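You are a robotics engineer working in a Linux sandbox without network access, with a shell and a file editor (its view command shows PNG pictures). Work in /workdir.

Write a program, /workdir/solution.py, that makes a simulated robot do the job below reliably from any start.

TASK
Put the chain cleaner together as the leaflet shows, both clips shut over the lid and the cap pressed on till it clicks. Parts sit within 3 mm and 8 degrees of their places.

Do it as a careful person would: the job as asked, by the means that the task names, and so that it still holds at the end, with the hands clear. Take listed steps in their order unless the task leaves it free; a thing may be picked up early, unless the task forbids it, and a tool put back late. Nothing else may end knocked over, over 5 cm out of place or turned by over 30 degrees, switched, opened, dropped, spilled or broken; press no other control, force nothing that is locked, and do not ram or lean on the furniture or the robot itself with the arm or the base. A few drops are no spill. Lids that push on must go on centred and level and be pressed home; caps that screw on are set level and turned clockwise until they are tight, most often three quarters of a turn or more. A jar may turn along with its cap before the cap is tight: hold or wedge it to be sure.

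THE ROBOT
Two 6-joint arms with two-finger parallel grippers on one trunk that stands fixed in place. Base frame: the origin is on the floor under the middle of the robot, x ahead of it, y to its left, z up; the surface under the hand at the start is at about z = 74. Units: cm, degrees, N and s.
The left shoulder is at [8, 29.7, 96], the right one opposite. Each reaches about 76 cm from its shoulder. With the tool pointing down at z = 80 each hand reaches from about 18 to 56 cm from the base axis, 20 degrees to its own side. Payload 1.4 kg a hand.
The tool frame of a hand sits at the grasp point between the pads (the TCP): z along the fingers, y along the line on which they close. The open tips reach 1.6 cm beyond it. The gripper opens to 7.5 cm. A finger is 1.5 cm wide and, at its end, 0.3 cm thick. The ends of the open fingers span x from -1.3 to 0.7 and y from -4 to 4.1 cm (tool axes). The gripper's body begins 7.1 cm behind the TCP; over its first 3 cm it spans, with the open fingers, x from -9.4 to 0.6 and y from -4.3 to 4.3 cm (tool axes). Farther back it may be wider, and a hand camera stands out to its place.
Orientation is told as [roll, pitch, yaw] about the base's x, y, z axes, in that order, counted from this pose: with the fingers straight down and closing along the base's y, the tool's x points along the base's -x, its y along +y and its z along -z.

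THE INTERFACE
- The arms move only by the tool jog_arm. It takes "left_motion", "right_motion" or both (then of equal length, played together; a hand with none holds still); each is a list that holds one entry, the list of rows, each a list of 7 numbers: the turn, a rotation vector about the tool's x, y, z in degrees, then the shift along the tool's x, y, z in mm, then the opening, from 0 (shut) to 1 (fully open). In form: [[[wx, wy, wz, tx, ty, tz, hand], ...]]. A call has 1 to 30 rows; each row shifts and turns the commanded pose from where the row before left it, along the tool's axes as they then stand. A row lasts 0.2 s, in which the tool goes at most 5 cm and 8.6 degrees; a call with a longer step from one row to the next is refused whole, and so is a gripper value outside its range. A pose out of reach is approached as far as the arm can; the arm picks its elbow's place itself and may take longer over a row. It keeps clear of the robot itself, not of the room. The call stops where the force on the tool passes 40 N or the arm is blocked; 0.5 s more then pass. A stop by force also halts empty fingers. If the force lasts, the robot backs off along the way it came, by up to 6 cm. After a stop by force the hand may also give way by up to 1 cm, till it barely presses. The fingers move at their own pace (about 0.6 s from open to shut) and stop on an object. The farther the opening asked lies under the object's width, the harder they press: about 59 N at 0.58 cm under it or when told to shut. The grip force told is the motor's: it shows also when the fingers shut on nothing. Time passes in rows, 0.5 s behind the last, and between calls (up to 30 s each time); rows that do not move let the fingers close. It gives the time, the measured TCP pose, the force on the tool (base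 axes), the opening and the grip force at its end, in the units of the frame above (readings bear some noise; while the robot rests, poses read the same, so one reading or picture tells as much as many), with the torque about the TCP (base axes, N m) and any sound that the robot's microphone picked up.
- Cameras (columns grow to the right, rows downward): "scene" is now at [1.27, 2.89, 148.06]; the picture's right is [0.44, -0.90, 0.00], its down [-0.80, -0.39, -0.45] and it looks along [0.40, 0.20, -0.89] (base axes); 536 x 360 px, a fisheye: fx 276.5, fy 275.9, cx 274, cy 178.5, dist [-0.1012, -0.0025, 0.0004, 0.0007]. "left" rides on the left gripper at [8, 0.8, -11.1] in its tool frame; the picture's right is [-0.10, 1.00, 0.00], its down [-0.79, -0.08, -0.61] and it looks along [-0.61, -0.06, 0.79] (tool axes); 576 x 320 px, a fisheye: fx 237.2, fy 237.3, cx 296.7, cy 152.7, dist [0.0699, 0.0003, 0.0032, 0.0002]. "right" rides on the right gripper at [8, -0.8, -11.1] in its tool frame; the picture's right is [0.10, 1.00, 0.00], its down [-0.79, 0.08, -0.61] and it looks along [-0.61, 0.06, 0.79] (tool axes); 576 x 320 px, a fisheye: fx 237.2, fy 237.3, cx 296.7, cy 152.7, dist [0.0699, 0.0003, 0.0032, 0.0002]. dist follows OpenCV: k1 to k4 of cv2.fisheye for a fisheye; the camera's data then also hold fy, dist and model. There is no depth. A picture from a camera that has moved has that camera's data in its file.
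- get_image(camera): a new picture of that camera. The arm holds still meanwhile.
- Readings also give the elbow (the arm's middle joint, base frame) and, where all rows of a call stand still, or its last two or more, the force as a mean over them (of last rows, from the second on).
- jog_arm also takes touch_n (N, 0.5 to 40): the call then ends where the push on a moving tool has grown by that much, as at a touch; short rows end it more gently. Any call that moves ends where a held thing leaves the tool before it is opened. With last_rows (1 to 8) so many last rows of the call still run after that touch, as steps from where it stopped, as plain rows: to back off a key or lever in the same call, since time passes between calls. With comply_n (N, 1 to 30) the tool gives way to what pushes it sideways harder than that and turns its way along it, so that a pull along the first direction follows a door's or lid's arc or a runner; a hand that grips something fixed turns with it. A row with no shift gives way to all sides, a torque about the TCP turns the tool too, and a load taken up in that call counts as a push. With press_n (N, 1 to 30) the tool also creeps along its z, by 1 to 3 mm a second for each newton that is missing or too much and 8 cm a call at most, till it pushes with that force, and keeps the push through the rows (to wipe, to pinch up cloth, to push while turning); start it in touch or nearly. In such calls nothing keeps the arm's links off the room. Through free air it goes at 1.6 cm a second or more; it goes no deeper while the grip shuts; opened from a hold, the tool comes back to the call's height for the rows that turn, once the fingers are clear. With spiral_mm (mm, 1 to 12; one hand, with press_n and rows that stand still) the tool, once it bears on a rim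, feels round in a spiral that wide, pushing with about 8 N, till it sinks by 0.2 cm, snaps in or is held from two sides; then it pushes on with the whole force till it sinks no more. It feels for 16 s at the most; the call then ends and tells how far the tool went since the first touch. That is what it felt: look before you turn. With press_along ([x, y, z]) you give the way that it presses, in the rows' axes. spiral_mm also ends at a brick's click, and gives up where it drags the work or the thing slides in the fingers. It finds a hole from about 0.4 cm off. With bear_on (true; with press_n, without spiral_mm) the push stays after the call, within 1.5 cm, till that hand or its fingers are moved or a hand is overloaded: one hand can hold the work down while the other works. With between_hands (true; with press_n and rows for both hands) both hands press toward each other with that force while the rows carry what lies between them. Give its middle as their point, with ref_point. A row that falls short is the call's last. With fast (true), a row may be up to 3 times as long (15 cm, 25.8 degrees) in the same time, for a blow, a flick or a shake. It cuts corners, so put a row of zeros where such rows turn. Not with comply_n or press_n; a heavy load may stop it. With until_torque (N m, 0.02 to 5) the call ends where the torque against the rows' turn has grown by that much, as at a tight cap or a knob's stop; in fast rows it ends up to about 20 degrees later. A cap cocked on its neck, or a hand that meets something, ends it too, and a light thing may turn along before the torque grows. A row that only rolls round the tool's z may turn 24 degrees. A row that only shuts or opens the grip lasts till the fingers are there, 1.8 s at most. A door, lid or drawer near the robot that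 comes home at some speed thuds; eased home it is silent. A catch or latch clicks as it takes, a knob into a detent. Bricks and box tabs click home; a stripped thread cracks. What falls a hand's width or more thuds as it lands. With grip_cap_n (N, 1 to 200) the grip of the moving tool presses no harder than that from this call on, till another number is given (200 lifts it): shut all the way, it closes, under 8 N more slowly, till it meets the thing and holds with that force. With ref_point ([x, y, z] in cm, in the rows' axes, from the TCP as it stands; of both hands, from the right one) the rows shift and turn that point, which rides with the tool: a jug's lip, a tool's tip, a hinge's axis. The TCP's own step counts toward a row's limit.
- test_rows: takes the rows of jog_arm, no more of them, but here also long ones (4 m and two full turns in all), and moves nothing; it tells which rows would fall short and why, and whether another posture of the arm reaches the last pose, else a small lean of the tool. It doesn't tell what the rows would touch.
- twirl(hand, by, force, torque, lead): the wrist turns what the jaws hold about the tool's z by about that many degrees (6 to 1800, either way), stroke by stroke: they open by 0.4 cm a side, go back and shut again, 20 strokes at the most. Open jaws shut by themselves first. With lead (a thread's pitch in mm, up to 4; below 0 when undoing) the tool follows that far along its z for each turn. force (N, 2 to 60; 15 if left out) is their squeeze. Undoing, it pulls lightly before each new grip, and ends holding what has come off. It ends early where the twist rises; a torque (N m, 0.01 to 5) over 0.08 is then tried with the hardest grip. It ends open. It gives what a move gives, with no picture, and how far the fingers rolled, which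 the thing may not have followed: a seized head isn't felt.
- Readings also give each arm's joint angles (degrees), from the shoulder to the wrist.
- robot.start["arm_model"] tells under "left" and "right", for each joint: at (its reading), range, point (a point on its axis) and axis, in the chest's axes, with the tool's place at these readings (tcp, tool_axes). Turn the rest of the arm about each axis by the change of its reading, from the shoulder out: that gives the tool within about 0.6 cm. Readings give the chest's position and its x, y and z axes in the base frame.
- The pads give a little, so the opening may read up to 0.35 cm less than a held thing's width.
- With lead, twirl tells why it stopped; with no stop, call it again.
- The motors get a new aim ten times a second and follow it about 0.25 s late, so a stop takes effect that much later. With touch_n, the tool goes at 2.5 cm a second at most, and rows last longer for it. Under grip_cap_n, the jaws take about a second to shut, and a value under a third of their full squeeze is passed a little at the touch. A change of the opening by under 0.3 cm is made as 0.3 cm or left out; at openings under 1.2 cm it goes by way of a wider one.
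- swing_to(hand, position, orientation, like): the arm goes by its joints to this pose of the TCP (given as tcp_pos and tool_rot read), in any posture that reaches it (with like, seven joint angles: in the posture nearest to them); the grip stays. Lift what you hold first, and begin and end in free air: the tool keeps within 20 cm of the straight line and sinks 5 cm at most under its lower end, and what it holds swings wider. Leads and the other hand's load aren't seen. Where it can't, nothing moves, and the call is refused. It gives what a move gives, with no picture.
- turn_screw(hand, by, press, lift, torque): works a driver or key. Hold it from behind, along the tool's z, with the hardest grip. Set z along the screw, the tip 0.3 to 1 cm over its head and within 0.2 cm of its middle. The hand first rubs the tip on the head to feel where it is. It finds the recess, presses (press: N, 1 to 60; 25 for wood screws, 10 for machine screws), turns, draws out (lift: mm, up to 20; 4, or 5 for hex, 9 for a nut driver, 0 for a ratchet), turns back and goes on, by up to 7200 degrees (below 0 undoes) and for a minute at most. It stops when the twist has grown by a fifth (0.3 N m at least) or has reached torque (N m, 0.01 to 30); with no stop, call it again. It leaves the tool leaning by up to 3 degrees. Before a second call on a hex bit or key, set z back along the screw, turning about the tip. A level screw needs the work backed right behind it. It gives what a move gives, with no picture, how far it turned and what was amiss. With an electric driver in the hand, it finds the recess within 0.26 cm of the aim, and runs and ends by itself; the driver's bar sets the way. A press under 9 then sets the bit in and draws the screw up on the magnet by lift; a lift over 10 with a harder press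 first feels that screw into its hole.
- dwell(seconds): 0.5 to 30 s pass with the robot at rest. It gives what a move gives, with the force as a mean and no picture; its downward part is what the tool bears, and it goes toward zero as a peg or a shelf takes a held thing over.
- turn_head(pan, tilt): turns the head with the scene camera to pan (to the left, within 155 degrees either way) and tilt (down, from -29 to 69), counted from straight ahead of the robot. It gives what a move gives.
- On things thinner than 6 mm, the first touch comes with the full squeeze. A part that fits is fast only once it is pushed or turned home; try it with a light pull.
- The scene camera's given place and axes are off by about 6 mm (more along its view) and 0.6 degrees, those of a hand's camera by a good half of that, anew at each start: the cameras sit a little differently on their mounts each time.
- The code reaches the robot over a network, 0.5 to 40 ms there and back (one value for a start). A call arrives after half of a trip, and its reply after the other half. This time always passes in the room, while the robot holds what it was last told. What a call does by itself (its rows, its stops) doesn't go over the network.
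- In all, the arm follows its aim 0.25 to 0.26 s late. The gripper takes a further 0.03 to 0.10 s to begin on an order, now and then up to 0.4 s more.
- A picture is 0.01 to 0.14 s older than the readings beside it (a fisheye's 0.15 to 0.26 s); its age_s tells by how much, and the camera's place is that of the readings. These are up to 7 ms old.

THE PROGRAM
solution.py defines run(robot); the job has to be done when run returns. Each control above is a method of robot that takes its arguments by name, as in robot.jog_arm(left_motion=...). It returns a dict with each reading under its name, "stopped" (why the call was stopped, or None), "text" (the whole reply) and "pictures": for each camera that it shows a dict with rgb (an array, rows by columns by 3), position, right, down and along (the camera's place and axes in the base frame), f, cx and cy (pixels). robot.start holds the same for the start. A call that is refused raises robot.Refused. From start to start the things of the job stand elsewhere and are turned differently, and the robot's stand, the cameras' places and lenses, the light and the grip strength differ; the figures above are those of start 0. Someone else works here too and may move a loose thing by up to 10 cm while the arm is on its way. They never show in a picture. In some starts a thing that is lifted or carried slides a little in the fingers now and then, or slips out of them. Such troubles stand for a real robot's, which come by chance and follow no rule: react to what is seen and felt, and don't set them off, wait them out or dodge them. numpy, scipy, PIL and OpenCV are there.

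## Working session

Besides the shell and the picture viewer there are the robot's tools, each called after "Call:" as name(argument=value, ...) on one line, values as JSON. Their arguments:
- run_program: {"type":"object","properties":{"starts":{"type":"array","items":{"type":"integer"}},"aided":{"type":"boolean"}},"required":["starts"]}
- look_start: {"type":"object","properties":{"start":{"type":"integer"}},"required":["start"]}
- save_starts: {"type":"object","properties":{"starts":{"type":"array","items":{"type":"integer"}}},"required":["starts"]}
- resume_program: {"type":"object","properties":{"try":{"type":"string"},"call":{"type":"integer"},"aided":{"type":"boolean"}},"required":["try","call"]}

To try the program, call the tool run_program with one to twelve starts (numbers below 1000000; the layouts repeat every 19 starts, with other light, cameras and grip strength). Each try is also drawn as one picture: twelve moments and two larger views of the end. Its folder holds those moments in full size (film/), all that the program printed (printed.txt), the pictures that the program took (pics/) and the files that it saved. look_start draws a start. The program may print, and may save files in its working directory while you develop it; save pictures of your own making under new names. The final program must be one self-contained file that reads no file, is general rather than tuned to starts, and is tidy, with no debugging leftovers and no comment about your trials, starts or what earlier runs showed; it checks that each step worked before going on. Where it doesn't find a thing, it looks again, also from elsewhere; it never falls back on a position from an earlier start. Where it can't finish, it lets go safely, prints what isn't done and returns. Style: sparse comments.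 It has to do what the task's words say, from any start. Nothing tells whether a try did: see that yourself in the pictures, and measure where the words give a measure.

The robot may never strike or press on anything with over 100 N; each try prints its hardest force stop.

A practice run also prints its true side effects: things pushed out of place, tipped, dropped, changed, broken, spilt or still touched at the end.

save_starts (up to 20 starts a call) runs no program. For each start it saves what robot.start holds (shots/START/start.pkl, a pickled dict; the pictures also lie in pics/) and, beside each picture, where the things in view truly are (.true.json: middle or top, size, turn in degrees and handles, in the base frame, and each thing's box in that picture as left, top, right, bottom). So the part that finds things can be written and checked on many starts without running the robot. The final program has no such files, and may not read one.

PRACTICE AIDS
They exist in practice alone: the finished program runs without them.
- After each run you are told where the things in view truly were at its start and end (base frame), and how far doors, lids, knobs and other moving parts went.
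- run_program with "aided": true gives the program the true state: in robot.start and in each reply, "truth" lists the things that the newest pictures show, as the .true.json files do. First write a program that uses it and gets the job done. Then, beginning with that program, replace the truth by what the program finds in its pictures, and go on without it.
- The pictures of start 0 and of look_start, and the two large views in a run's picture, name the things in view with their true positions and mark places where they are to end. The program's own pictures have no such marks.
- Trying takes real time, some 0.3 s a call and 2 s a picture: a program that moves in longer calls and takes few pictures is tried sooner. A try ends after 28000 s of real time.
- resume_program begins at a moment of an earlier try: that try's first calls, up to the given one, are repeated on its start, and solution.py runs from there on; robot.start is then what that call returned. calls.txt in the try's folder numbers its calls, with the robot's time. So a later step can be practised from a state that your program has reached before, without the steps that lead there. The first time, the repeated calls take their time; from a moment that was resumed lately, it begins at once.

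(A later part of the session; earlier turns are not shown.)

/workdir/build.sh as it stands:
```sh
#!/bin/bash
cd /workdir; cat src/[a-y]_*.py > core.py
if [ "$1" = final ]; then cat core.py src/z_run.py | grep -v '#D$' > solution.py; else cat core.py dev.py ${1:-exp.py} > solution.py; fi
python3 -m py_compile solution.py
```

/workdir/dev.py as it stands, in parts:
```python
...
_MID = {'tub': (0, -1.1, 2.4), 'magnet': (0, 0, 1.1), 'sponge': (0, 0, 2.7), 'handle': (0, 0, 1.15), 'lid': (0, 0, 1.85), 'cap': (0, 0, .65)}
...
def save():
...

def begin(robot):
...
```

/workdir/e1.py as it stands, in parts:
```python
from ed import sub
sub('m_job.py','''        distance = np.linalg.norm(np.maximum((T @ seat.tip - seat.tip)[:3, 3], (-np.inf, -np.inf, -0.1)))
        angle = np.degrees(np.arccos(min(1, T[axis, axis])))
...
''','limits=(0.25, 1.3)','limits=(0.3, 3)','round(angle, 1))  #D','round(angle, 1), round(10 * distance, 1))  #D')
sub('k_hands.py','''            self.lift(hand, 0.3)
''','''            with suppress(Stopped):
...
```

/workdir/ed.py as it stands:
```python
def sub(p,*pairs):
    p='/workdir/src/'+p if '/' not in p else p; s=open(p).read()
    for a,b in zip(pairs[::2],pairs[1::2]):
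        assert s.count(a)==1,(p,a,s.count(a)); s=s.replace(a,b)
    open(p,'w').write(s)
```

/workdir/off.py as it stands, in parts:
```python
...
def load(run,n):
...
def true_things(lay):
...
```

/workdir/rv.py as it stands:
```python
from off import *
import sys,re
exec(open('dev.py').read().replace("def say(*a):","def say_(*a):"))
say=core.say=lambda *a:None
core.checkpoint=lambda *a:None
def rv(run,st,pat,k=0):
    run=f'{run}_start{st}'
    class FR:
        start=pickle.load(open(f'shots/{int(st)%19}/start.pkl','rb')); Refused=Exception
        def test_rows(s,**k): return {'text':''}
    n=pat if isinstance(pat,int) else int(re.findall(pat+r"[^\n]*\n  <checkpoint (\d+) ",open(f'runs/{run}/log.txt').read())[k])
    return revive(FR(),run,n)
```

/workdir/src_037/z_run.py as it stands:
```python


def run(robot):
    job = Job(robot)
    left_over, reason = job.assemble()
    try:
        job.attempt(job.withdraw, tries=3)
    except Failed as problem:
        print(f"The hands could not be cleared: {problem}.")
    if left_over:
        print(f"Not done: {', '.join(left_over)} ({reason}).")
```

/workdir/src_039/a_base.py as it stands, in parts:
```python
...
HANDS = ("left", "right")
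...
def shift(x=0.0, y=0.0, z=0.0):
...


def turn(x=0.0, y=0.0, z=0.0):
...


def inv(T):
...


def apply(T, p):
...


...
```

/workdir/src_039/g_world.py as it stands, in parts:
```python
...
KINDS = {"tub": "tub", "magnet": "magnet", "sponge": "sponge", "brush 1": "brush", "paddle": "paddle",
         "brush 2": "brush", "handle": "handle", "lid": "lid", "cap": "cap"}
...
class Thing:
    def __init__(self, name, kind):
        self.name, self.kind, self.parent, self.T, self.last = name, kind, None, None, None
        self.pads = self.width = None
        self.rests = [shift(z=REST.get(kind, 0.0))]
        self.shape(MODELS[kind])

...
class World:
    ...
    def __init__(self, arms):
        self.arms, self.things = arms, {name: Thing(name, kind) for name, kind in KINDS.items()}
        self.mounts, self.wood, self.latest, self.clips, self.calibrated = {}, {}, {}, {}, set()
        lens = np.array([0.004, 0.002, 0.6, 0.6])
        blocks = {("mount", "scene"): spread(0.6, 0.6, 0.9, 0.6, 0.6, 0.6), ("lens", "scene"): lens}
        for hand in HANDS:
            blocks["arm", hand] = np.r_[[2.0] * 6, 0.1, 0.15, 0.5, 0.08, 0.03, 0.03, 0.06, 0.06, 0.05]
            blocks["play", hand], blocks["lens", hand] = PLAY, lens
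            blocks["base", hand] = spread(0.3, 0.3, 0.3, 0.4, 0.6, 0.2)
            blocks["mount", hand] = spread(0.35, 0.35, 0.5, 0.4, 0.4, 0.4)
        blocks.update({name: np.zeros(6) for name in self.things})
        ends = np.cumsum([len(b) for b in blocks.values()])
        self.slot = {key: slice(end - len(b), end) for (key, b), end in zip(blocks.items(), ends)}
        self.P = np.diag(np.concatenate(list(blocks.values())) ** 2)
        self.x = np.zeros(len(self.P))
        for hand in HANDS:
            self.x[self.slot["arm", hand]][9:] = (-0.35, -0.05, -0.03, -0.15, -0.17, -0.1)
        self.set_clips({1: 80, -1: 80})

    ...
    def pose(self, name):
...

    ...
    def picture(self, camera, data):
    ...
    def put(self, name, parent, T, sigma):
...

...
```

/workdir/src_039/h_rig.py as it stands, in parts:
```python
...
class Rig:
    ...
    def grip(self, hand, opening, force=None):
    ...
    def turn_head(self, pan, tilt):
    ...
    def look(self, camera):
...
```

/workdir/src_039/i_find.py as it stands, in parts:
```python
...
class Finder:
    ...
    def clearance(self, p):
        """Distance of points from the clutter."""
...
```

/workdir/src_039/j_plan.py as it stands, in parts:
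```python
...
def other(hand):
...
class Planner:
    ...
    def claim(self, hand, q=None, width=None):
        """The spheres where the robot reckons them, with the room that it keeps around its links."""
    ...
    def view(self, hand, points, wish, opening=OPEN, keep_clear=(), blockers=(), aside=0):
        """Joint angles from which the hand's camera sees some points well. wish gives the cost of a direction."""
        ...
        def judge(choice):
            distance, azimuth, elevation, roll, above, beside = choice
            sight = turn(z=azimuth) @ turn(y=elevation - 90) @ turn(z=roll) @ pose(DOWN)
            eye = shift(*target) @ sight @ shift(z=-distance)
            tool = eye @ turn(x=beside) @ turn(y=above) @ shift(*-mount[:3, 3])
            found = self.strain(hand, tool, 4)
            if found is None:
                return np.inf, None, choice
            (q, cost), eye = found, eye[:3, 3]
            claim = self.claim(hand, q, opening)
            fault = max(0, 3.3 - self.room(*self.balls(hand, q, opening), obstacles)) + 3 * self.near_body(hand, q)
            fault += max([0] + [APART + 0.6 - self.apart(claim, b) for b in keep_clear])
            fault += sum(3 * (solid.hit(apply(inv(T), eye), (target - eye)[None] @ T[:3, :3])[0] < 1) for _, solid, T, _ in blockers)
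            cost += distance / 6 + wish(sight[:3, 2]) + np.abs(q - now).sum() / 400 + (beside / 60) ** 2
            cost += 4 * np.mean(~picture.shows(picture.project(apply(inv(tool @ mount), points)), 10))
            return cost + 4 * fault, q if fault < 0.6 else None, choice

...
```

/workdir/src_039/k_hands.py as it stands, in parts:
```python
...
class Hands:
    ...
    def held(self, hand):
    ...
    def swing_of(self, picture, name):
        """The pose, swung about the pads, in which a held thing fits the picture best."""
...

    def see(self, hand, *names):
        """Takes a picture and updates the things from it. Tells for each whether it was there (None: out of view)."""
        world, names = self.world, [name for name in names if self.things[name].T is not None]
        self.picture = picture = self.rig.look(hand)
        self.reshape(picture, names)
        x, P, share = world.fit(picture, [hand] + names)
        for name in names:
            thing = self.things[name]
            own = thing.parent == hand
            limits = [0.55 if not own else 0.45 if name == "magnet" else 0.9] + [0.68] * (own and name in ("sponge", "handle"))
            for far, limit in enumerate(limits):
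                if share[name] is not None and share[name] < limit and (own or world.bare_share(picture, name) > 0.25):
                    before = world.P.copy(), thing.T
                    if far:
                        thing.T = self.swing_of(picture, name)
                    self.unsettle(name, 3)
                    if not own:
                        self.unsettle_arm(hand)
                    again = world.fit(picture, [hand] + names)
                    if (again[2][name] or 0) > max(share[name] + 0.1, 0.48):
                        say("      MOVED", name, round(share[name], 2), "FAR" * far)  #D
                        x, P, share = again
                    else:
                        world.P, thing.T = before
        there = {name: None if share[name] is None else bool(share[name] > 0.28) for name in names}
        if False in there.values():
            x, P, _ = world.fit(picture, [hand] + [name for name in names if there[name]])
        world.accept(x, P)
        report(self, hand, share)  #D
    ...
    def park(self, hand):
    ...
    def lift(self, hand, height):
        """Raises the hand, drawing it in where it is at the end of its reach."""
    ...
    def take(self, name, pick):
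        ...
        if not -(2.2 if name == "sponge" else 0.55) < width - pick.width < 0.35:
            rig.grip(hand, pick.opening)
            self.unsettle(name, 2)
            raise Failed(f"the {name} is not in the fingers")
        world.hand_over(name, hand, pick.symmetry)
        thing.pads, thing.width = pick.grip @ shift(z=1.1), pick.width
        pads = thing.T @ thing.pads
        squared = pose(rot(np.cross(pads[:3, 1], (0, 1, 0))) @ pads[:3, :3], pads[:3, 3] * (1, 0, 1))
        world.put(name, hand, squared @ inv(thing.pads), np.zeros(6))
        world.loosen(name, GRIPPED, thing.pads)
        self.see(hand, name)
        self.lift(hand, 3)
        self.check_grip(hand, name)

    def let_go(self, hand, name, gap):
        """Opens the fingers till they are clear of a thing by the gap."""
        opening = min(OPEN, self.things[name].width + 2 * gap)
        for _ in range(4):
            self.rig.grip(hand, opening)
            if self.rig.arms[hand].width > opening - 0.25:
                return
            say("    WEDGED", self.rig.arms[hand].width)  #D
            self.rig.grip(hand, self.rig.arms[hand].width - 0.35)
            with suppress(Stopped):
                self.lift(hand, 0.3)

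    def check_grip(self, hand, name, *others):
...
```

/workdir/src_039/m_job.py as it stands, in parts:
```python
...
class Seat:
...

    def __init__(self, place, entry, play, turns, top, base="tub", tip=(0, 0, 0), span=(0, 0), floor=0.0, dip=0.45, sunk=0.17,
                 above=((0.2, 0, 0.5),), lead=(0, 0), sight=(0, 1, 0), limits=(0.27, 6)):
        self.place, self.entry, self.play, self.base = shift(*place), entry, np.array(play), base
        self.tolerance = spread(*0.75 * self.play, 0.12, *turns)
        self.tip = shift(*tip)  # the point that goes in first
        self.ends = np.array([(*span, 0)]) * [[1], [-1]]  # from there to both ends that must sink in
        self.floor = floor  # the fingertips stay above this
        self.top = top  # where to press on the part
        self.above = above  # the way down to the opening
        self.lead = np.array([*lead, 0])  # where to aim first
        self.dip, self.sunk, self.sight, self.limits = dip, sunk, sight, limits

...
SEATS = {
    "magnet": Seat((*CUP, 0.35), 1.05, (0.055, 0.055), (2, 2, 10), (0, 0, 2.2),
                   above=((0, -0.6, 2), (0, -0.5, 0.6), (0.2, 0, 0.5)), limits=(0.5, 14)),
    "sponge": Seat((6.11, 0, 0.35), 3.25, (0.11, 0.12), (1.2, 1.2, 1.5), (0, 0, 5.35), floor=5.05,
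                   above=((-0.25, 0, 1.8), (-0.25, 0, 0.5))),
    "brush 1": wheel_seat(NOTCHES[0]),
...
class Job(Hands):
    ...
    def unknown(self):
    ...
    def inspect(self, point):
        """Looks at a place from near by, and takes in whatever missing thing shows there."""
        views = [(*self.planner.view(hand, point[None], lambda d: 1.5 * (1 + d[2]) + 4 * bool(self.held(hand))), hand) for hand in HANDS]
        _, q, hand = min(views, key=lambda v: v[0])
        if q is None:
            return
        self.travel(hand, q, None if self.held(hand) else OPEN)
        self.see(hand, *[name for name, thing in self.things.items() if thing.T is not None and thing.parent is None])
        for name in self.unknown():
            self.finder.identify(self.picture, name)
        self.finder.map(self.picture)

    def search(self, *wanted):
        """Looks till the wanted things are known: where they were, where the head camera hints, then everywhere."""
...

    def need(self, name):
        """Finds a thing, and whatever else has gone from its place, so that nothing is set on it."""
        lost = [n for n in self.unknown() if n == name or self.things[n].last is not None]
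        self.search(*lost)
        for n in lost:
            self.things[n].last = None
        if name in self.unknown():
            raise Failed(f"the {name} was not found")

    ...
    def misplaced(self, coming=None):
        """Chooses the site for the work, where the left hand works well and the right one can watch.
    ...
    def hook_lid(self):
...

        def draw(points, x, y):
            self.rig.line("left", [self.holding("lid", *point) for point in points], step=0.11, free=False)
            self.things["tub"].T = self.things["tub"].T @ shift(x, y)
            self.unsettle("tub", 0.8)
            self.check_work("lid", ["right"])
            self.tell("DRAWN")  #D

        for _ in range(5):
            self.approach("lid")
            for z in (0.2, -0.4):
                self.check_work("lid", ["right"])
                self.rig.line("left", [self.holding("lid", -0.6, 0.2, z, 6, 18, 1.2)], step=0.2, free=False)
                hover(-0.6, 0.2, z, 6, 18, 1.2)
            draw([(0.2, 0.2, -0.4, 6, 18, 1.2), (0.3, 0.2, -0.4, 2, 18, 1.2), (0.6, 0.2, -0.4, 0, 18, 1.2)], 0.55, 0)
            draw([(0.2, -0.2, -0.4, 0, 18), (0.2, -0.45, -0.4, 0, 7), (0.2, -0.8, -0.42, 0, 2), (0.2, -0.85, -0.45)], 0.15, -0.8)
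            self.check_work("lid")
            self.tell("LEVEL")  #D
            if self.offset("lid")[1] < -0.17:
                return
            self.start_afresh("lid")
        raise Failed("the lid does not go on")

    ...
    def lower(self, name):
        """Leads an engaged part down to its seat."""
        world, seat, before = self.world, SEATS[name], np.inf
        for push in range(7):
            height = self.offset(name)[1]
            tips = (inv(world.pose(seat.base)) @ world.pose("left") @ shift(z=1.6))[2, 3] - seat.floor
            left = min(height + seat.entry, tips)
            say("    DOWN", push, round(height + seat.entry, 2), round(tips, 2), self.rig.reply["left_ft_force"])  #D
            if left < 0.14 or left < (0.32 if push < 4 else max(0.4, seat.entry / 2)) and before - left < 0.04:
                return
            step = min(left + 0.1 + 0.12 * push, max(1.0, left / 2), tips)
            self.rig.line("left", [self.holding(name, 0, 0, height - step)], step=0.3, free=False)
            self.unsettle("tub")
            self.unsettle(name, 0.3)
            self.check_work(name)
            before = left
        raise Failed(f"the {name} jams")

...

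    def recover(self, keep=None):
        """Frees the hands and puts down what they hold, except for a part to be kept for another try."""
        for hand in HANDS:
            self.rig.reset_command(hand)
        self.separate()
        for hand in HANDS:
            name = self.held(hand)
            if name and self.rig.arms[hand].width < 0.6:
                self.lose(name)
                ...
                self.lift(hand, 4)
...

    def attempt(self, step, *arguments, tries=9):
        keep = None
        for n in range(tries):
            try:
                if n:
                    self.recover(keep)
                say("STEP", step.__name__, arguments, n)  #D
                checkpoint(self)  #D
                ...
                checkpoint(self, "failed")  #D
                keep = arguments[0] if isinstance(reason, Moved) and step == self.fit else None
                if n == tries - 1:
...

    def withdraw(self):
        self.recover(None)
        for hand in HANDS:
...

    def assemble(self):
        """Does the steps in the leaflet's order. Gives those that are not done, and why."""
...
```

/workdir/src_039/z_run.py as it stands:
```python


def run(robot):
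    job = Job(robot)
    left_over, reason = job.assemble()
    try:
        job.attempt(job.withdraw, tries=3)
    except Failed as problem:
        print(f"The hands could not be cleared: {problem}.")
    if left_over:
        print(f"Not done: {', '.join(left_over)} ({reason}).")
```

View /workdir/tmp/s.png

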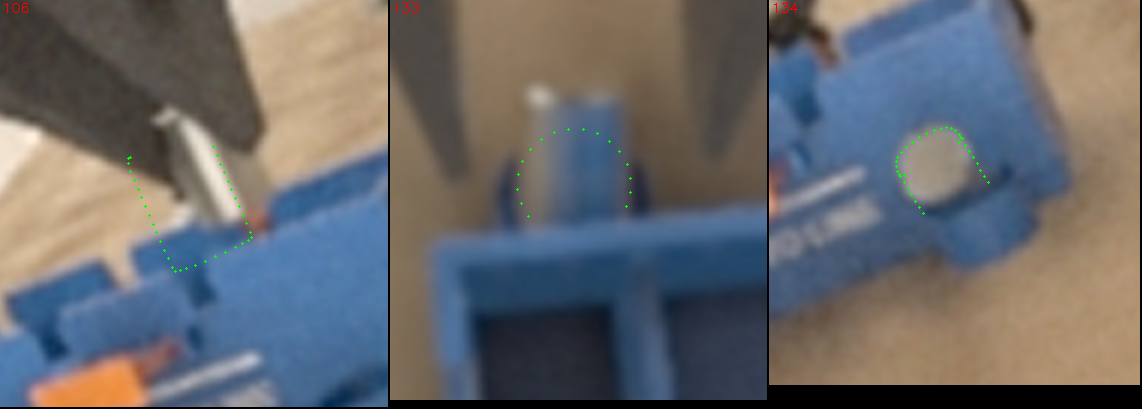

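```bash
cd /workdir && python3 - <<'E'
from ed import sub
sub('k_hands.py',
'''    def see(self, hand, *names):''',
'''    def retries(self, picture, name):
        """Under which shares of its edges a thing is sought anew, and from which poses."""
        thing = self.things[name]
        if thing.parent == picture.camera:
            yield 0.45 if name == "magnet" else 0.9, lambda: thing.T
            yield 0.35, lambda: thing.gripped
            if name in ("sponge", "handle"):
                yield 0.68, lambda: self.swing_of(picture, name)
        elif not (name == "magnet" and thing.parent in HANDS):  # from the side, its glints pass for edges
            yield 0.55, lambda: thing.T

    def see(self, hand, *names):''',
'''            limits = [0.55 if not own else 0.45 if name == "magnet" else 0.9] + [0.68] * (own and name in ("sponge", "handle"))
            for far, limit in enumerate(limits):''',
'''            for limit, guess in self.retries(picture, name):''',
'''                    if far:
                        thing.T = self.swing_of(picture, name)
''',
'''                    thing.T = guess()
''',
'''round(share[name], 2), "FAR" * far)''','''round(share[name], 2), limit)''',
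'''        self.see(hand, name)
        self.lift(hand, 3)''',
'''        self.see(hand, name)
        thing.gripped = thing.T
        self.lift(hand, 3)''',
'''        world.put(name, hand, squared @ inv(thing.pads), np.zeros(6))
''',
'''        thing.gripped = squared @ inv(thing.pads)
        world.put(name, hand, thing.gripped, np.zeros(6))
''',
'''        for _ in range(4):
            self.rig.grip(hand, opening)
            if self.rig.arms[hand].width > opening - 0.25:
                return
            say("    WEDGED", self.rig.arms[hand].width)  #D
            self.rig.grip(hand, self.rig.arms[hand].width - 0.35)
            with suppress(Stopped):
                self.lift(hand, 0.3)
''',
'''        for _ in range(5):
            with suppress(Stopped):
                self.rig.grip(hand, opening)
                if self.rig.arms[hand].width > opening - 0.25:
                    return
                say("    WEDGED", self.rig.arms[hand].width)  #D
                self.rig.grip(hand, self.rig.arms[hand].width - 0.35)
                self.lift(hand, 0.3)
''')
sub('k_hands.py','''        self.see(hand, name)
        thing.gripped = thing.T
''','''        self.see(hand, name)
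''')
sub('g_world.py','self.pads = self.width = None','self.pads = self.width = self.gripped = None')
sub('m_job.py',
'''span=(0, 0), floor=0.0, dip=0.45, sunk=0.17,
                 above''','''span=(0, 0), floor=0.0, ceiling=np.inf,
                 dip=0.45, sunk=0.17, above''',
'''        self.floor = floor  # the fingertips stay above this
''','''        self.floor, self.ceiling = floor, ceiling  # the fingertips end between these heights
''',
'''(2, 2, 10), (0, 0, 2.2),
''','''(2, 2, 10), (0, 0, 2.2), ceiling=1.95,
''',
'floor=5.05','floor=5.25',
'''            tips = (inv(world.pose(seat.base)) @ world.pose("left") @ shift(z=1.6))[2, 3] - seat.floor
            left = min(height + seat.entry, tips)
''','''            tips = (inv(world.pose(seat.base)) @ world.pose("left") @ shift(z=1.6))[2, 3]
            left = np.clip(height + seat.entry, tips - seat.ceiling, tips - seat.floor)
''',
'round(height + seat.entry, 2), round(tips, 2)','round(height + seat.entry, 2), round(tips - seat.floor, 2)',
'max(1.0, left / 2), tips)','max(1.0, left / 2), tips - seat.floor)',
'''        views = [(*self.planner.view(hand, point[None], lambda d: 1.5 * (1 + d[2]) + 4 * bool(self.held(hand))), hand) for hand in HANDS]
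''','''        views = []
        for hand in HANDS:
            busy = [self.planner.claim(other(hand))] if self.held(other(hand)) else []
            cost, q = self.planner.view(hand, point[None], lambda d: 1.5 * (1 + d[2]), keep_clear=busy)
            views.append((cost + 4 * bool(self.held(hand)), q, hand))
''',
'''    def need(self, name):
        """Finds a thing, and whatever else has gone from its place, so that nothing is set on it."""
        lost = [n for n in self.unknown() if n == name or self.things[n].last is not None]
        self.search(*lost)
        for n in lost:
            self.things[n].last = None
        if name in self.unknown():
''','''    def seek(self, *names):
        """Looks for some things, and for whatever else has gone from its place, so that nothing is set on it."""
        lost = [name for name in self.unknown() if name in names or self.things[name].last is not None]
        self.search(*lost)
        for name in lost:
            self.things[name].last = None

    def need(self, name):
        self.seek(name)
        if name in self.unknown():
''',
'''    def recover(self, keep=None):
''','''    def recover(self, keep=None, stuck=False):
''',
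'''        for hand in HANDS:
            name = self.held(hand)
            if name and (self.misplaced() or (hand, name) != ("left", keep)):
''','''        for hand in sorted(HANDS, key=lambda h: -self.world.pose(h)[2, 3]) if stuck else ():
            with suppress(Failed):
                self.park(hand)
        for hand in filter(self.held, HANDS):
            name = self.held(hand)
            self.seek()
            if "tub" in self.unknown() or self.misplaced() or (hand, name) != ("left", keep):
''',
'''        keep = None
        for n in range(tries):
            try:
                if n:
                    self.recover(keep)
''','''        keep, reasons = None, []
        for n in range(tries):
            try:
                if n:
                    self.recover(keep, stuck=reasons[-1] in reasons[:-1])
''',
'''                keep = arguments[0] if''','''                reasons.append(str(reason))
                keep = arguments[0] if''',
'self.recover(None)','self.recover()')
E
./build.sh; cat t53.py; grep -n "out of reach" -B12 runs/039_start39/log.txt | cut -c1-140 | grep -v "identify\|stops so far"
```

```text
from rv import *
def why(pl,hand,T,opening,obstacles):
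    found = pl.strain(hand, T)
    if found is None: return '      --      '
    if pl.rig.solve(hand, shift(z=4) @ T) is None: return '     up--     '
    tips = np.concatenate([apply(T @ shift(y=s * opening / 2), cloud) for s, cloud in zip((1, -1), pl.fingers)])
    centres, radii = (np.delete(v, np.s_[4:14], 0) for v in pl.balls(hand, found[0], opening))
    d=pl.distance(centres, obstacles)-radii; t=centres[:,2]-TABLE-radii
    clutter = min(pl.finder.clearance(tips).min(), (pl.finder.clearance(centres) - radii).min())
    return 'o%4.1f t%4.1f/%d c%4.1f e%2.0f|'%(d.min(),t.min(),t.argmin(),clutter,found[0][2])
for run,st in (('039',39),):
  job=rv(run,st,r"STEP fit \('sponge"); w=job.world; pl=job.planner; rig=job.rig
  S=w.pose('sponge'); print(S[:3,3],yaw_of(S)); obs=pl.obstacles('sponge')
  for z,depth in ((4.9,.65),):
    print(z,depth)
    for tilt in (52,56,60,64,68):
      print('  ',tilt,*[why(pl,'left',shift(*S[:3,3])@grasp((0,0,z),depth,az,tilt),5.7,obs) for az in range(0,26,5)])
77-      [132] l magnet 0.77 tub 0.46 rel.err [ 0.1 -0.6 -0.2] -0.6 true [0.3 1.4 2.5] y-46 t1
78-      [133] r tub 0.94 err [ 3.6  0.2 -0.1] 0.6
79-    DOWN 1 0.23 1.79 [1.5, -1.6, 1.8]
80-      [135] l magnet 0.77 tub 0.44 rel.err [ 0.1 -0.6 -0.2] -0.6 true [0.3 1.4 2.5] y-46 t1
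81-      [136] r tub 0.94 err [ 3.6 -0.1 -0.1] 0.6
82-    DOWN 2 0.24 1.79 [-1.9, 0.5, 3.3]
83-      [139] l magnet 0.82 tub 0.72 rel.err [ 0.6 -0.6 -0.6] -0.5 true [0.3 1.4 0.5] y-46 t0
84-      [140] r magnet 0.59 tub 0.85 rel.err [ 0.5 -1.1 -2.2] -0.5 true [0.3 1.4 0.5] y-46 t0
85-    SEATED magnet [ 0.6 -0.1 -1.6] 0.5 1.2
86-STEP fit ('sponge',) 0
87-  <checkpoint 140 >
88-    LOST sponge
89:  FAILED the sponge is out of reach
```

```bash
cd /workdir && export OMP_NUM_THREADS=1 OPENBLAS_NUM_THREADS=1 && grep -n "sponge" runs/039_start39/log.txt | head -22 | cut -c1-150; sed -i "s/job=rv(run,st,r\"STEP fit \\\\('sponge\")/job=rv(run,st,r\"STEP fit \\\\('magnet\")/" t53.py; grep -n "job=rv" t53.py; python3 t53.py
```

```text
21:      identify sponge [48. 18.] 168 0.65 0.75 
26:      identify sponge [79.7 19.9] 147 0.64 1.14 
27:      identify sponge [79.8 19.9] 27 0.61 1.17 
29:      identify sponge [79.3 20.1] 30 0.68 1.2 
30:      identify sponge [79.8 20.1] 150 0.67 1.18 
32:      identify sponge [79.1 19.5] 123 0.9 1.47 
33:      identify sponge [78.8 19.2] 100 0.84 1.27 
34:      [62] l sponge 0.45 lid 0.87 err [25.6 -4.4 -0. ] 86.1
36:      [66] l sponge 0.43 lid 0.46 err [22.9 -7.4  0. ] 86.9
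86:STEP fit ('sponge',) 0
88:    LOST sponge
89:  FAILED the sponge is out of reach
91:STEP fit ('sponge',) 1
95:      identify sponge [79.8 19.9] 135 0.66 0.99 
96:      identify sponge [79.4 20. ] 28 0.65 1.21 
97:      identify sponge [84.7 17.5] 145 0.6 0.89 [-1.  0.  0.]
98:      identify sponge [79.6 21.3] 47 0.59 1.06 [0. 1. 0.]
101:      identify sponge [79.3 20. ] 128 0.65 0.94 
102:      identify sponge [84.9 18.2] 160 0.59 0.92 [-1.  0.  0.]
103:      identify sponge [79.8 21. ] 45 0.56 0.97 [0. 1. 0.]
104:      identify sponge [82.7 16.2] 85 0.52 0.68 [-1.  0.  0.]
105:      identify sponge [79.5 17.2] 135 0.51 0.67 [0. 1. 0.]
12:  job=rv(run,st,r"STEP fit \('magnet"); w=job.world; pl=job.planner; rig=job.rig
[78.832 19.821 74.002] 135.59300660834433
4.9 0.65
   52       --             --             --             --             --             --      
   56       --             --             --             --             --             --      
   60       --             --             --             --             --             --      
   64       --             --             --             --             --             --      
   68 o 3.8 t-0.4/0 c-3.1 e38| o 3.8 t-0.4/0 c-2.8 e35|       --             --             --             --      
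```

```bash
cd /workdir && export OMP_NUM_THREADS=1 OPENBLAS_NUM_THREADS=1 && sed -n 91,175p runs/039_start39/log.txt | cut -c1-130 | grep -v "stops so far" | awk '!/identify/ || $(NF)>1.15' | head -50; ls shots/1/pics; python3 -c "
import json
for t in json.load(open('shots/1/pics/000_scene.true.json')): print(t['name'],t['centre'],t['yaw'])
"; python3 show.py 039 39 sponge,+60 3 62 66
```

```text
STEP fit ('sponge',) 1
  <checkpoint 144 >
      MOVED lid 0.41 
      [153] l lid 0.71 err [ 6.1 -3.4  0.5] -0.1
      identify sponge [79.4 20. ] 28 0.65 1.21 
      MOVED lid 0.47 
      [182] l lid 0.83 cap 0.91 err [ 6.2 -2.7  0.5] -0.1
      [184] l lid 0.73 err [ 6.1 -2.6  0.4] -0.0
      [206] l lid 0.57 err [ 5.4 -2.5  0.4] 0.1
      [208] l lid 0.91 cap 0.85 err [ 5.6 -1.7  0.5] 0.1
      identify sponge [77.9 20.2] 42 0.86 1.76 
  move sponge left 9.6 [31.5 -4. ] 150
      [210] l sponge 0.85 err [9.5 1.4 0. ] -1.5
      [212] l sponge 0.80 err [7.5 1.7 0. ] 0.3
      [216] l sponge 0.88 err [7.1 1.9 0. ] 0.6
    took sponge width 1.23 10.7
      [224] l sponge 0.81 err [7.1 2.5 0.4] 0.7
      [226] l sponge 0.85 err [ 7.   2.3 -0.2] 0.5
      [229] l sponge 0.76 err [ 2.2 -6.   2.8] 0.1
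    set down 0.31 1.2
      [234] l sponge 0.81 err [-0.5 -6.8  0. ] 0.7
      [237] l sponge 0.83 tub 0.86 err [ 2.9 -2.   0. ] -0.2
      [239] l sponge 0.73 tub 0.75 err [ 3. -2.  0.] -0.2
      [241] l sponge 0.86 tub 0.85 err [ 3.  -1.8  0. ] -0.2
    took sponge width 2.19 11.3
      [243] l sponge 0.82 err [ 2.6 -3.  -0.9] -0.3
      [245] l sponge 0.86 err [ 2.4 -3.  -0. ] -0.1
  <checkpoint 245 insert>
      [247] l sponge 0.84 tub 0.71 rel.err [-0.  -0.4 -0.4] -0.9 true [-1.   2.3 76.5] y2 t1
      view (np.float64(5.21404119475269), array([34.6, 44.9, 90.7, 10.2, 79.6, 18.5]), array([  23.5, -284. ,   17. ,  -41.6,   18
      [256] l sponge 0.88 tub 0.68 rel.err [-0.  -0.4 -0.5] -0.8 true [-1.   2.3 76.5] y2 t1
      [257] r sponge 0.90 tub 0.78 rel.err [-0.2 -0.3  0. ] -1.1 true [-1.   2.3 76.5] y2 t1
      [259] l sponge 0.96 tub 0.73 rel.err [ 0.2 -0.4 -0.6] -1.0 true [-4.2  2.3 49.5] y1 t1
      [260] r sponge 0.94 tub 0.80 rel.err [ 0.2 -0.4 -0.6] -1.1 true [-4.2  2.3 49.5] y1 t1
      [262] l sponge 0.96 tub 0.66 rel.err [ 0.3 -0.3 -0.3] -0.8 true [-4.8  1.  35.5] y1 t1
      [263] r sponge 0.91 tub 0.80 rel.err [ 0.4 -0.3 -0.7] -0.9 true [-4.8  1.  35.5] y1 t1
      [269] l sponge 0.96 tub 0.70 rel.err [ 0.8 -0.2 -1.2] -1.2 true [-0.4  0.5 36.5] y1 t1
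      MOVED sponge 0.1 
      [270] r sponge 0.94 tub 0.81 rel.err [ 0.6 -0.2 -1.5] -1.3 true [-0.4  0.5 36.5] y1 t1
    HOP sponge 0 1 [0. 0. 0.] [-1.4 -0.3 -0.4] -1.6
    HOP sponge 1 5 [0.3 0.2 0. ] [-1.  -0.1 -0.6] -1.6
      [281] l sponge 0.97 tub 0.73 rel.err [ 0.5  0.2 -0.8] -0.6 true [-0.4  0.5 35.5] y0 t1
      [282] r sponge 0.92 tub 0.80 rel.err [ 0.5  0.1 -0.7] -0.6 true [-0.4  0.5 35.5] y0 t1
    HOP sponge 2 1 [0.6 0.3 0. ] [ 1.5  0.3 -0.4] -5.1
      [285] l sponge 0.96 tub 0.69 rel.err [ 0.3  0.7 -0.9] -1.3 true [ 0.9 -0.1 28.5] y1 t1
      [286] r sponge 0.79 tub 0.81 rel.err [ 0.1  0.7 -0.7] -1.4 true [ 0.9 -0.1 28.5] y1 t1
    IN? -4.8
    DOWN 0 2.77 2.39 [1.7, -0.7, 0.2]
      [288] l sponge 0.94 tub 0.71 rel.err [-0.2  0.7 -0.6] -1.0 true [ 0.6  0.8 15.5] y1 t0
      [289] r sponge 0.78 tub 0.84 rel.err [-0.3  0.7 -0.6] -1.1 true [ 0.6  0.8 15.5] y1 t0
000_left.json
000_left.png
000_left.true.json
000_right.json
000_right.png
000_right.true.json
000_scene.json
000_scene.png
000_scene.true.jsonTraceback (most recent call last):
  File "<string>", line 3, in <module>
    for t in json.load(open('shots/1/pics/000_scene.true.json')): print(t['name'],t['centre'],t['yaw'])
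                                                                        ~^^^^^^^^
TypeError: string indices must be integers, not 'str'
```

View /workdir/tmp/s.png

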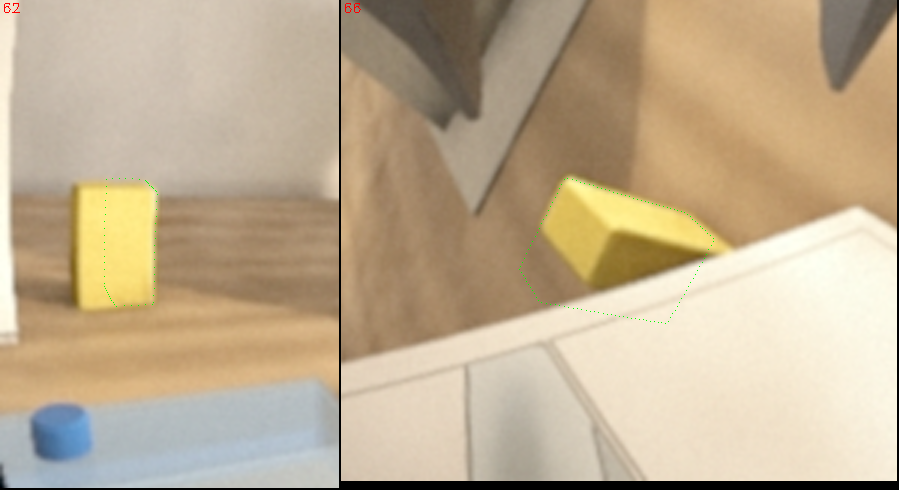

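```bash
cd /workdir && python3 - <<'E'
from ed import sub
sub('j_plan.py','''            cost += 4 * np.mean(~picture''','''            cost += 0.3 * max(0, 1 - self.finder.clearance(np.linspace(eye, target + (0, 0, 4), 6)).min())
            cost += 4 * np.mean(~picture''')
E
./build.sh; ls runs/039_start42 runs/039_start42/film | head -50; cat runs/039_start42/printed.txt | head; ls runs | tail -5; du -sh runs; df -h /workdir | tail -1
```

```text
runs/039_start42:
calls.txt
check.pkl
film
film.png
log.txt
log00.pkl
log01.pkl
log02.pkl
log03.pkl
log04.pkl
log05.pkl
pics
printed.txt
solution.py

runs/039_start42/film:
00_0s.png
01_32s.png
02_68s.png
03_120s.png
04_180s.png
05_261s.png
06_326s.png
07_453s.png
08_634s.png
09_786s.png
10_920s.png
11_1070s.png
039_start46
039_start47
039_start48
039_start49
039_start50
9.3G	runs
/dev/vda        252G   11G   71G  14% /
```

```bash
cd /workdir && cat > exp.py <<'E'
def verdict(job):
    job.rig.turn_head(28, 60); job.rig.look('scene'); tr = true_things(job.rig.robot.truth)
    if 'tub' not in tr: return say('VERDICT no truth')
    u = tr['tub']; R = turn(z=-u[1])[:3, :3]; bad = []
    for n in SEATS:
        place = SEATS[n].place if n != 'cap' else SEATS['lid'].place @ SEATS['cap'].place
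        want = apply(place, np.array(_MID.get(KINDS[n], (0, 0, 0.))))
        c = [(10 * (R @ (t[0] - u[0]) + (0, -0.35, 2.8) - want), t[2]) for k, t in tr.items() if KINDS[k] == KINDS[n]]
        bad.append(f'{n} {min(c, key=lambda e: np.linalg.norm(e[0]))}' if c else n + ' unseen')
    say('VERDICT', u, *bad)
def run(robot):
    job=begin(robot); t0=_time.process_time(); w0=_time.time()
    try:
        left_over, reason = job.assemble()
        job.attempt(job.withdraw, tries=3)
        say('ALL DONE' if not left_over else f'NOT DONE {left_over} {reason}')
        verdict(job)
    except Exception: say(_tb.format_exc())
    say('cpu',round(_time.process_time()-t0),'wall',round(_time.time()-w0),'calls',job.rig.robot.n)
    save()
E
./build.sh
```

```text
(no output)
```

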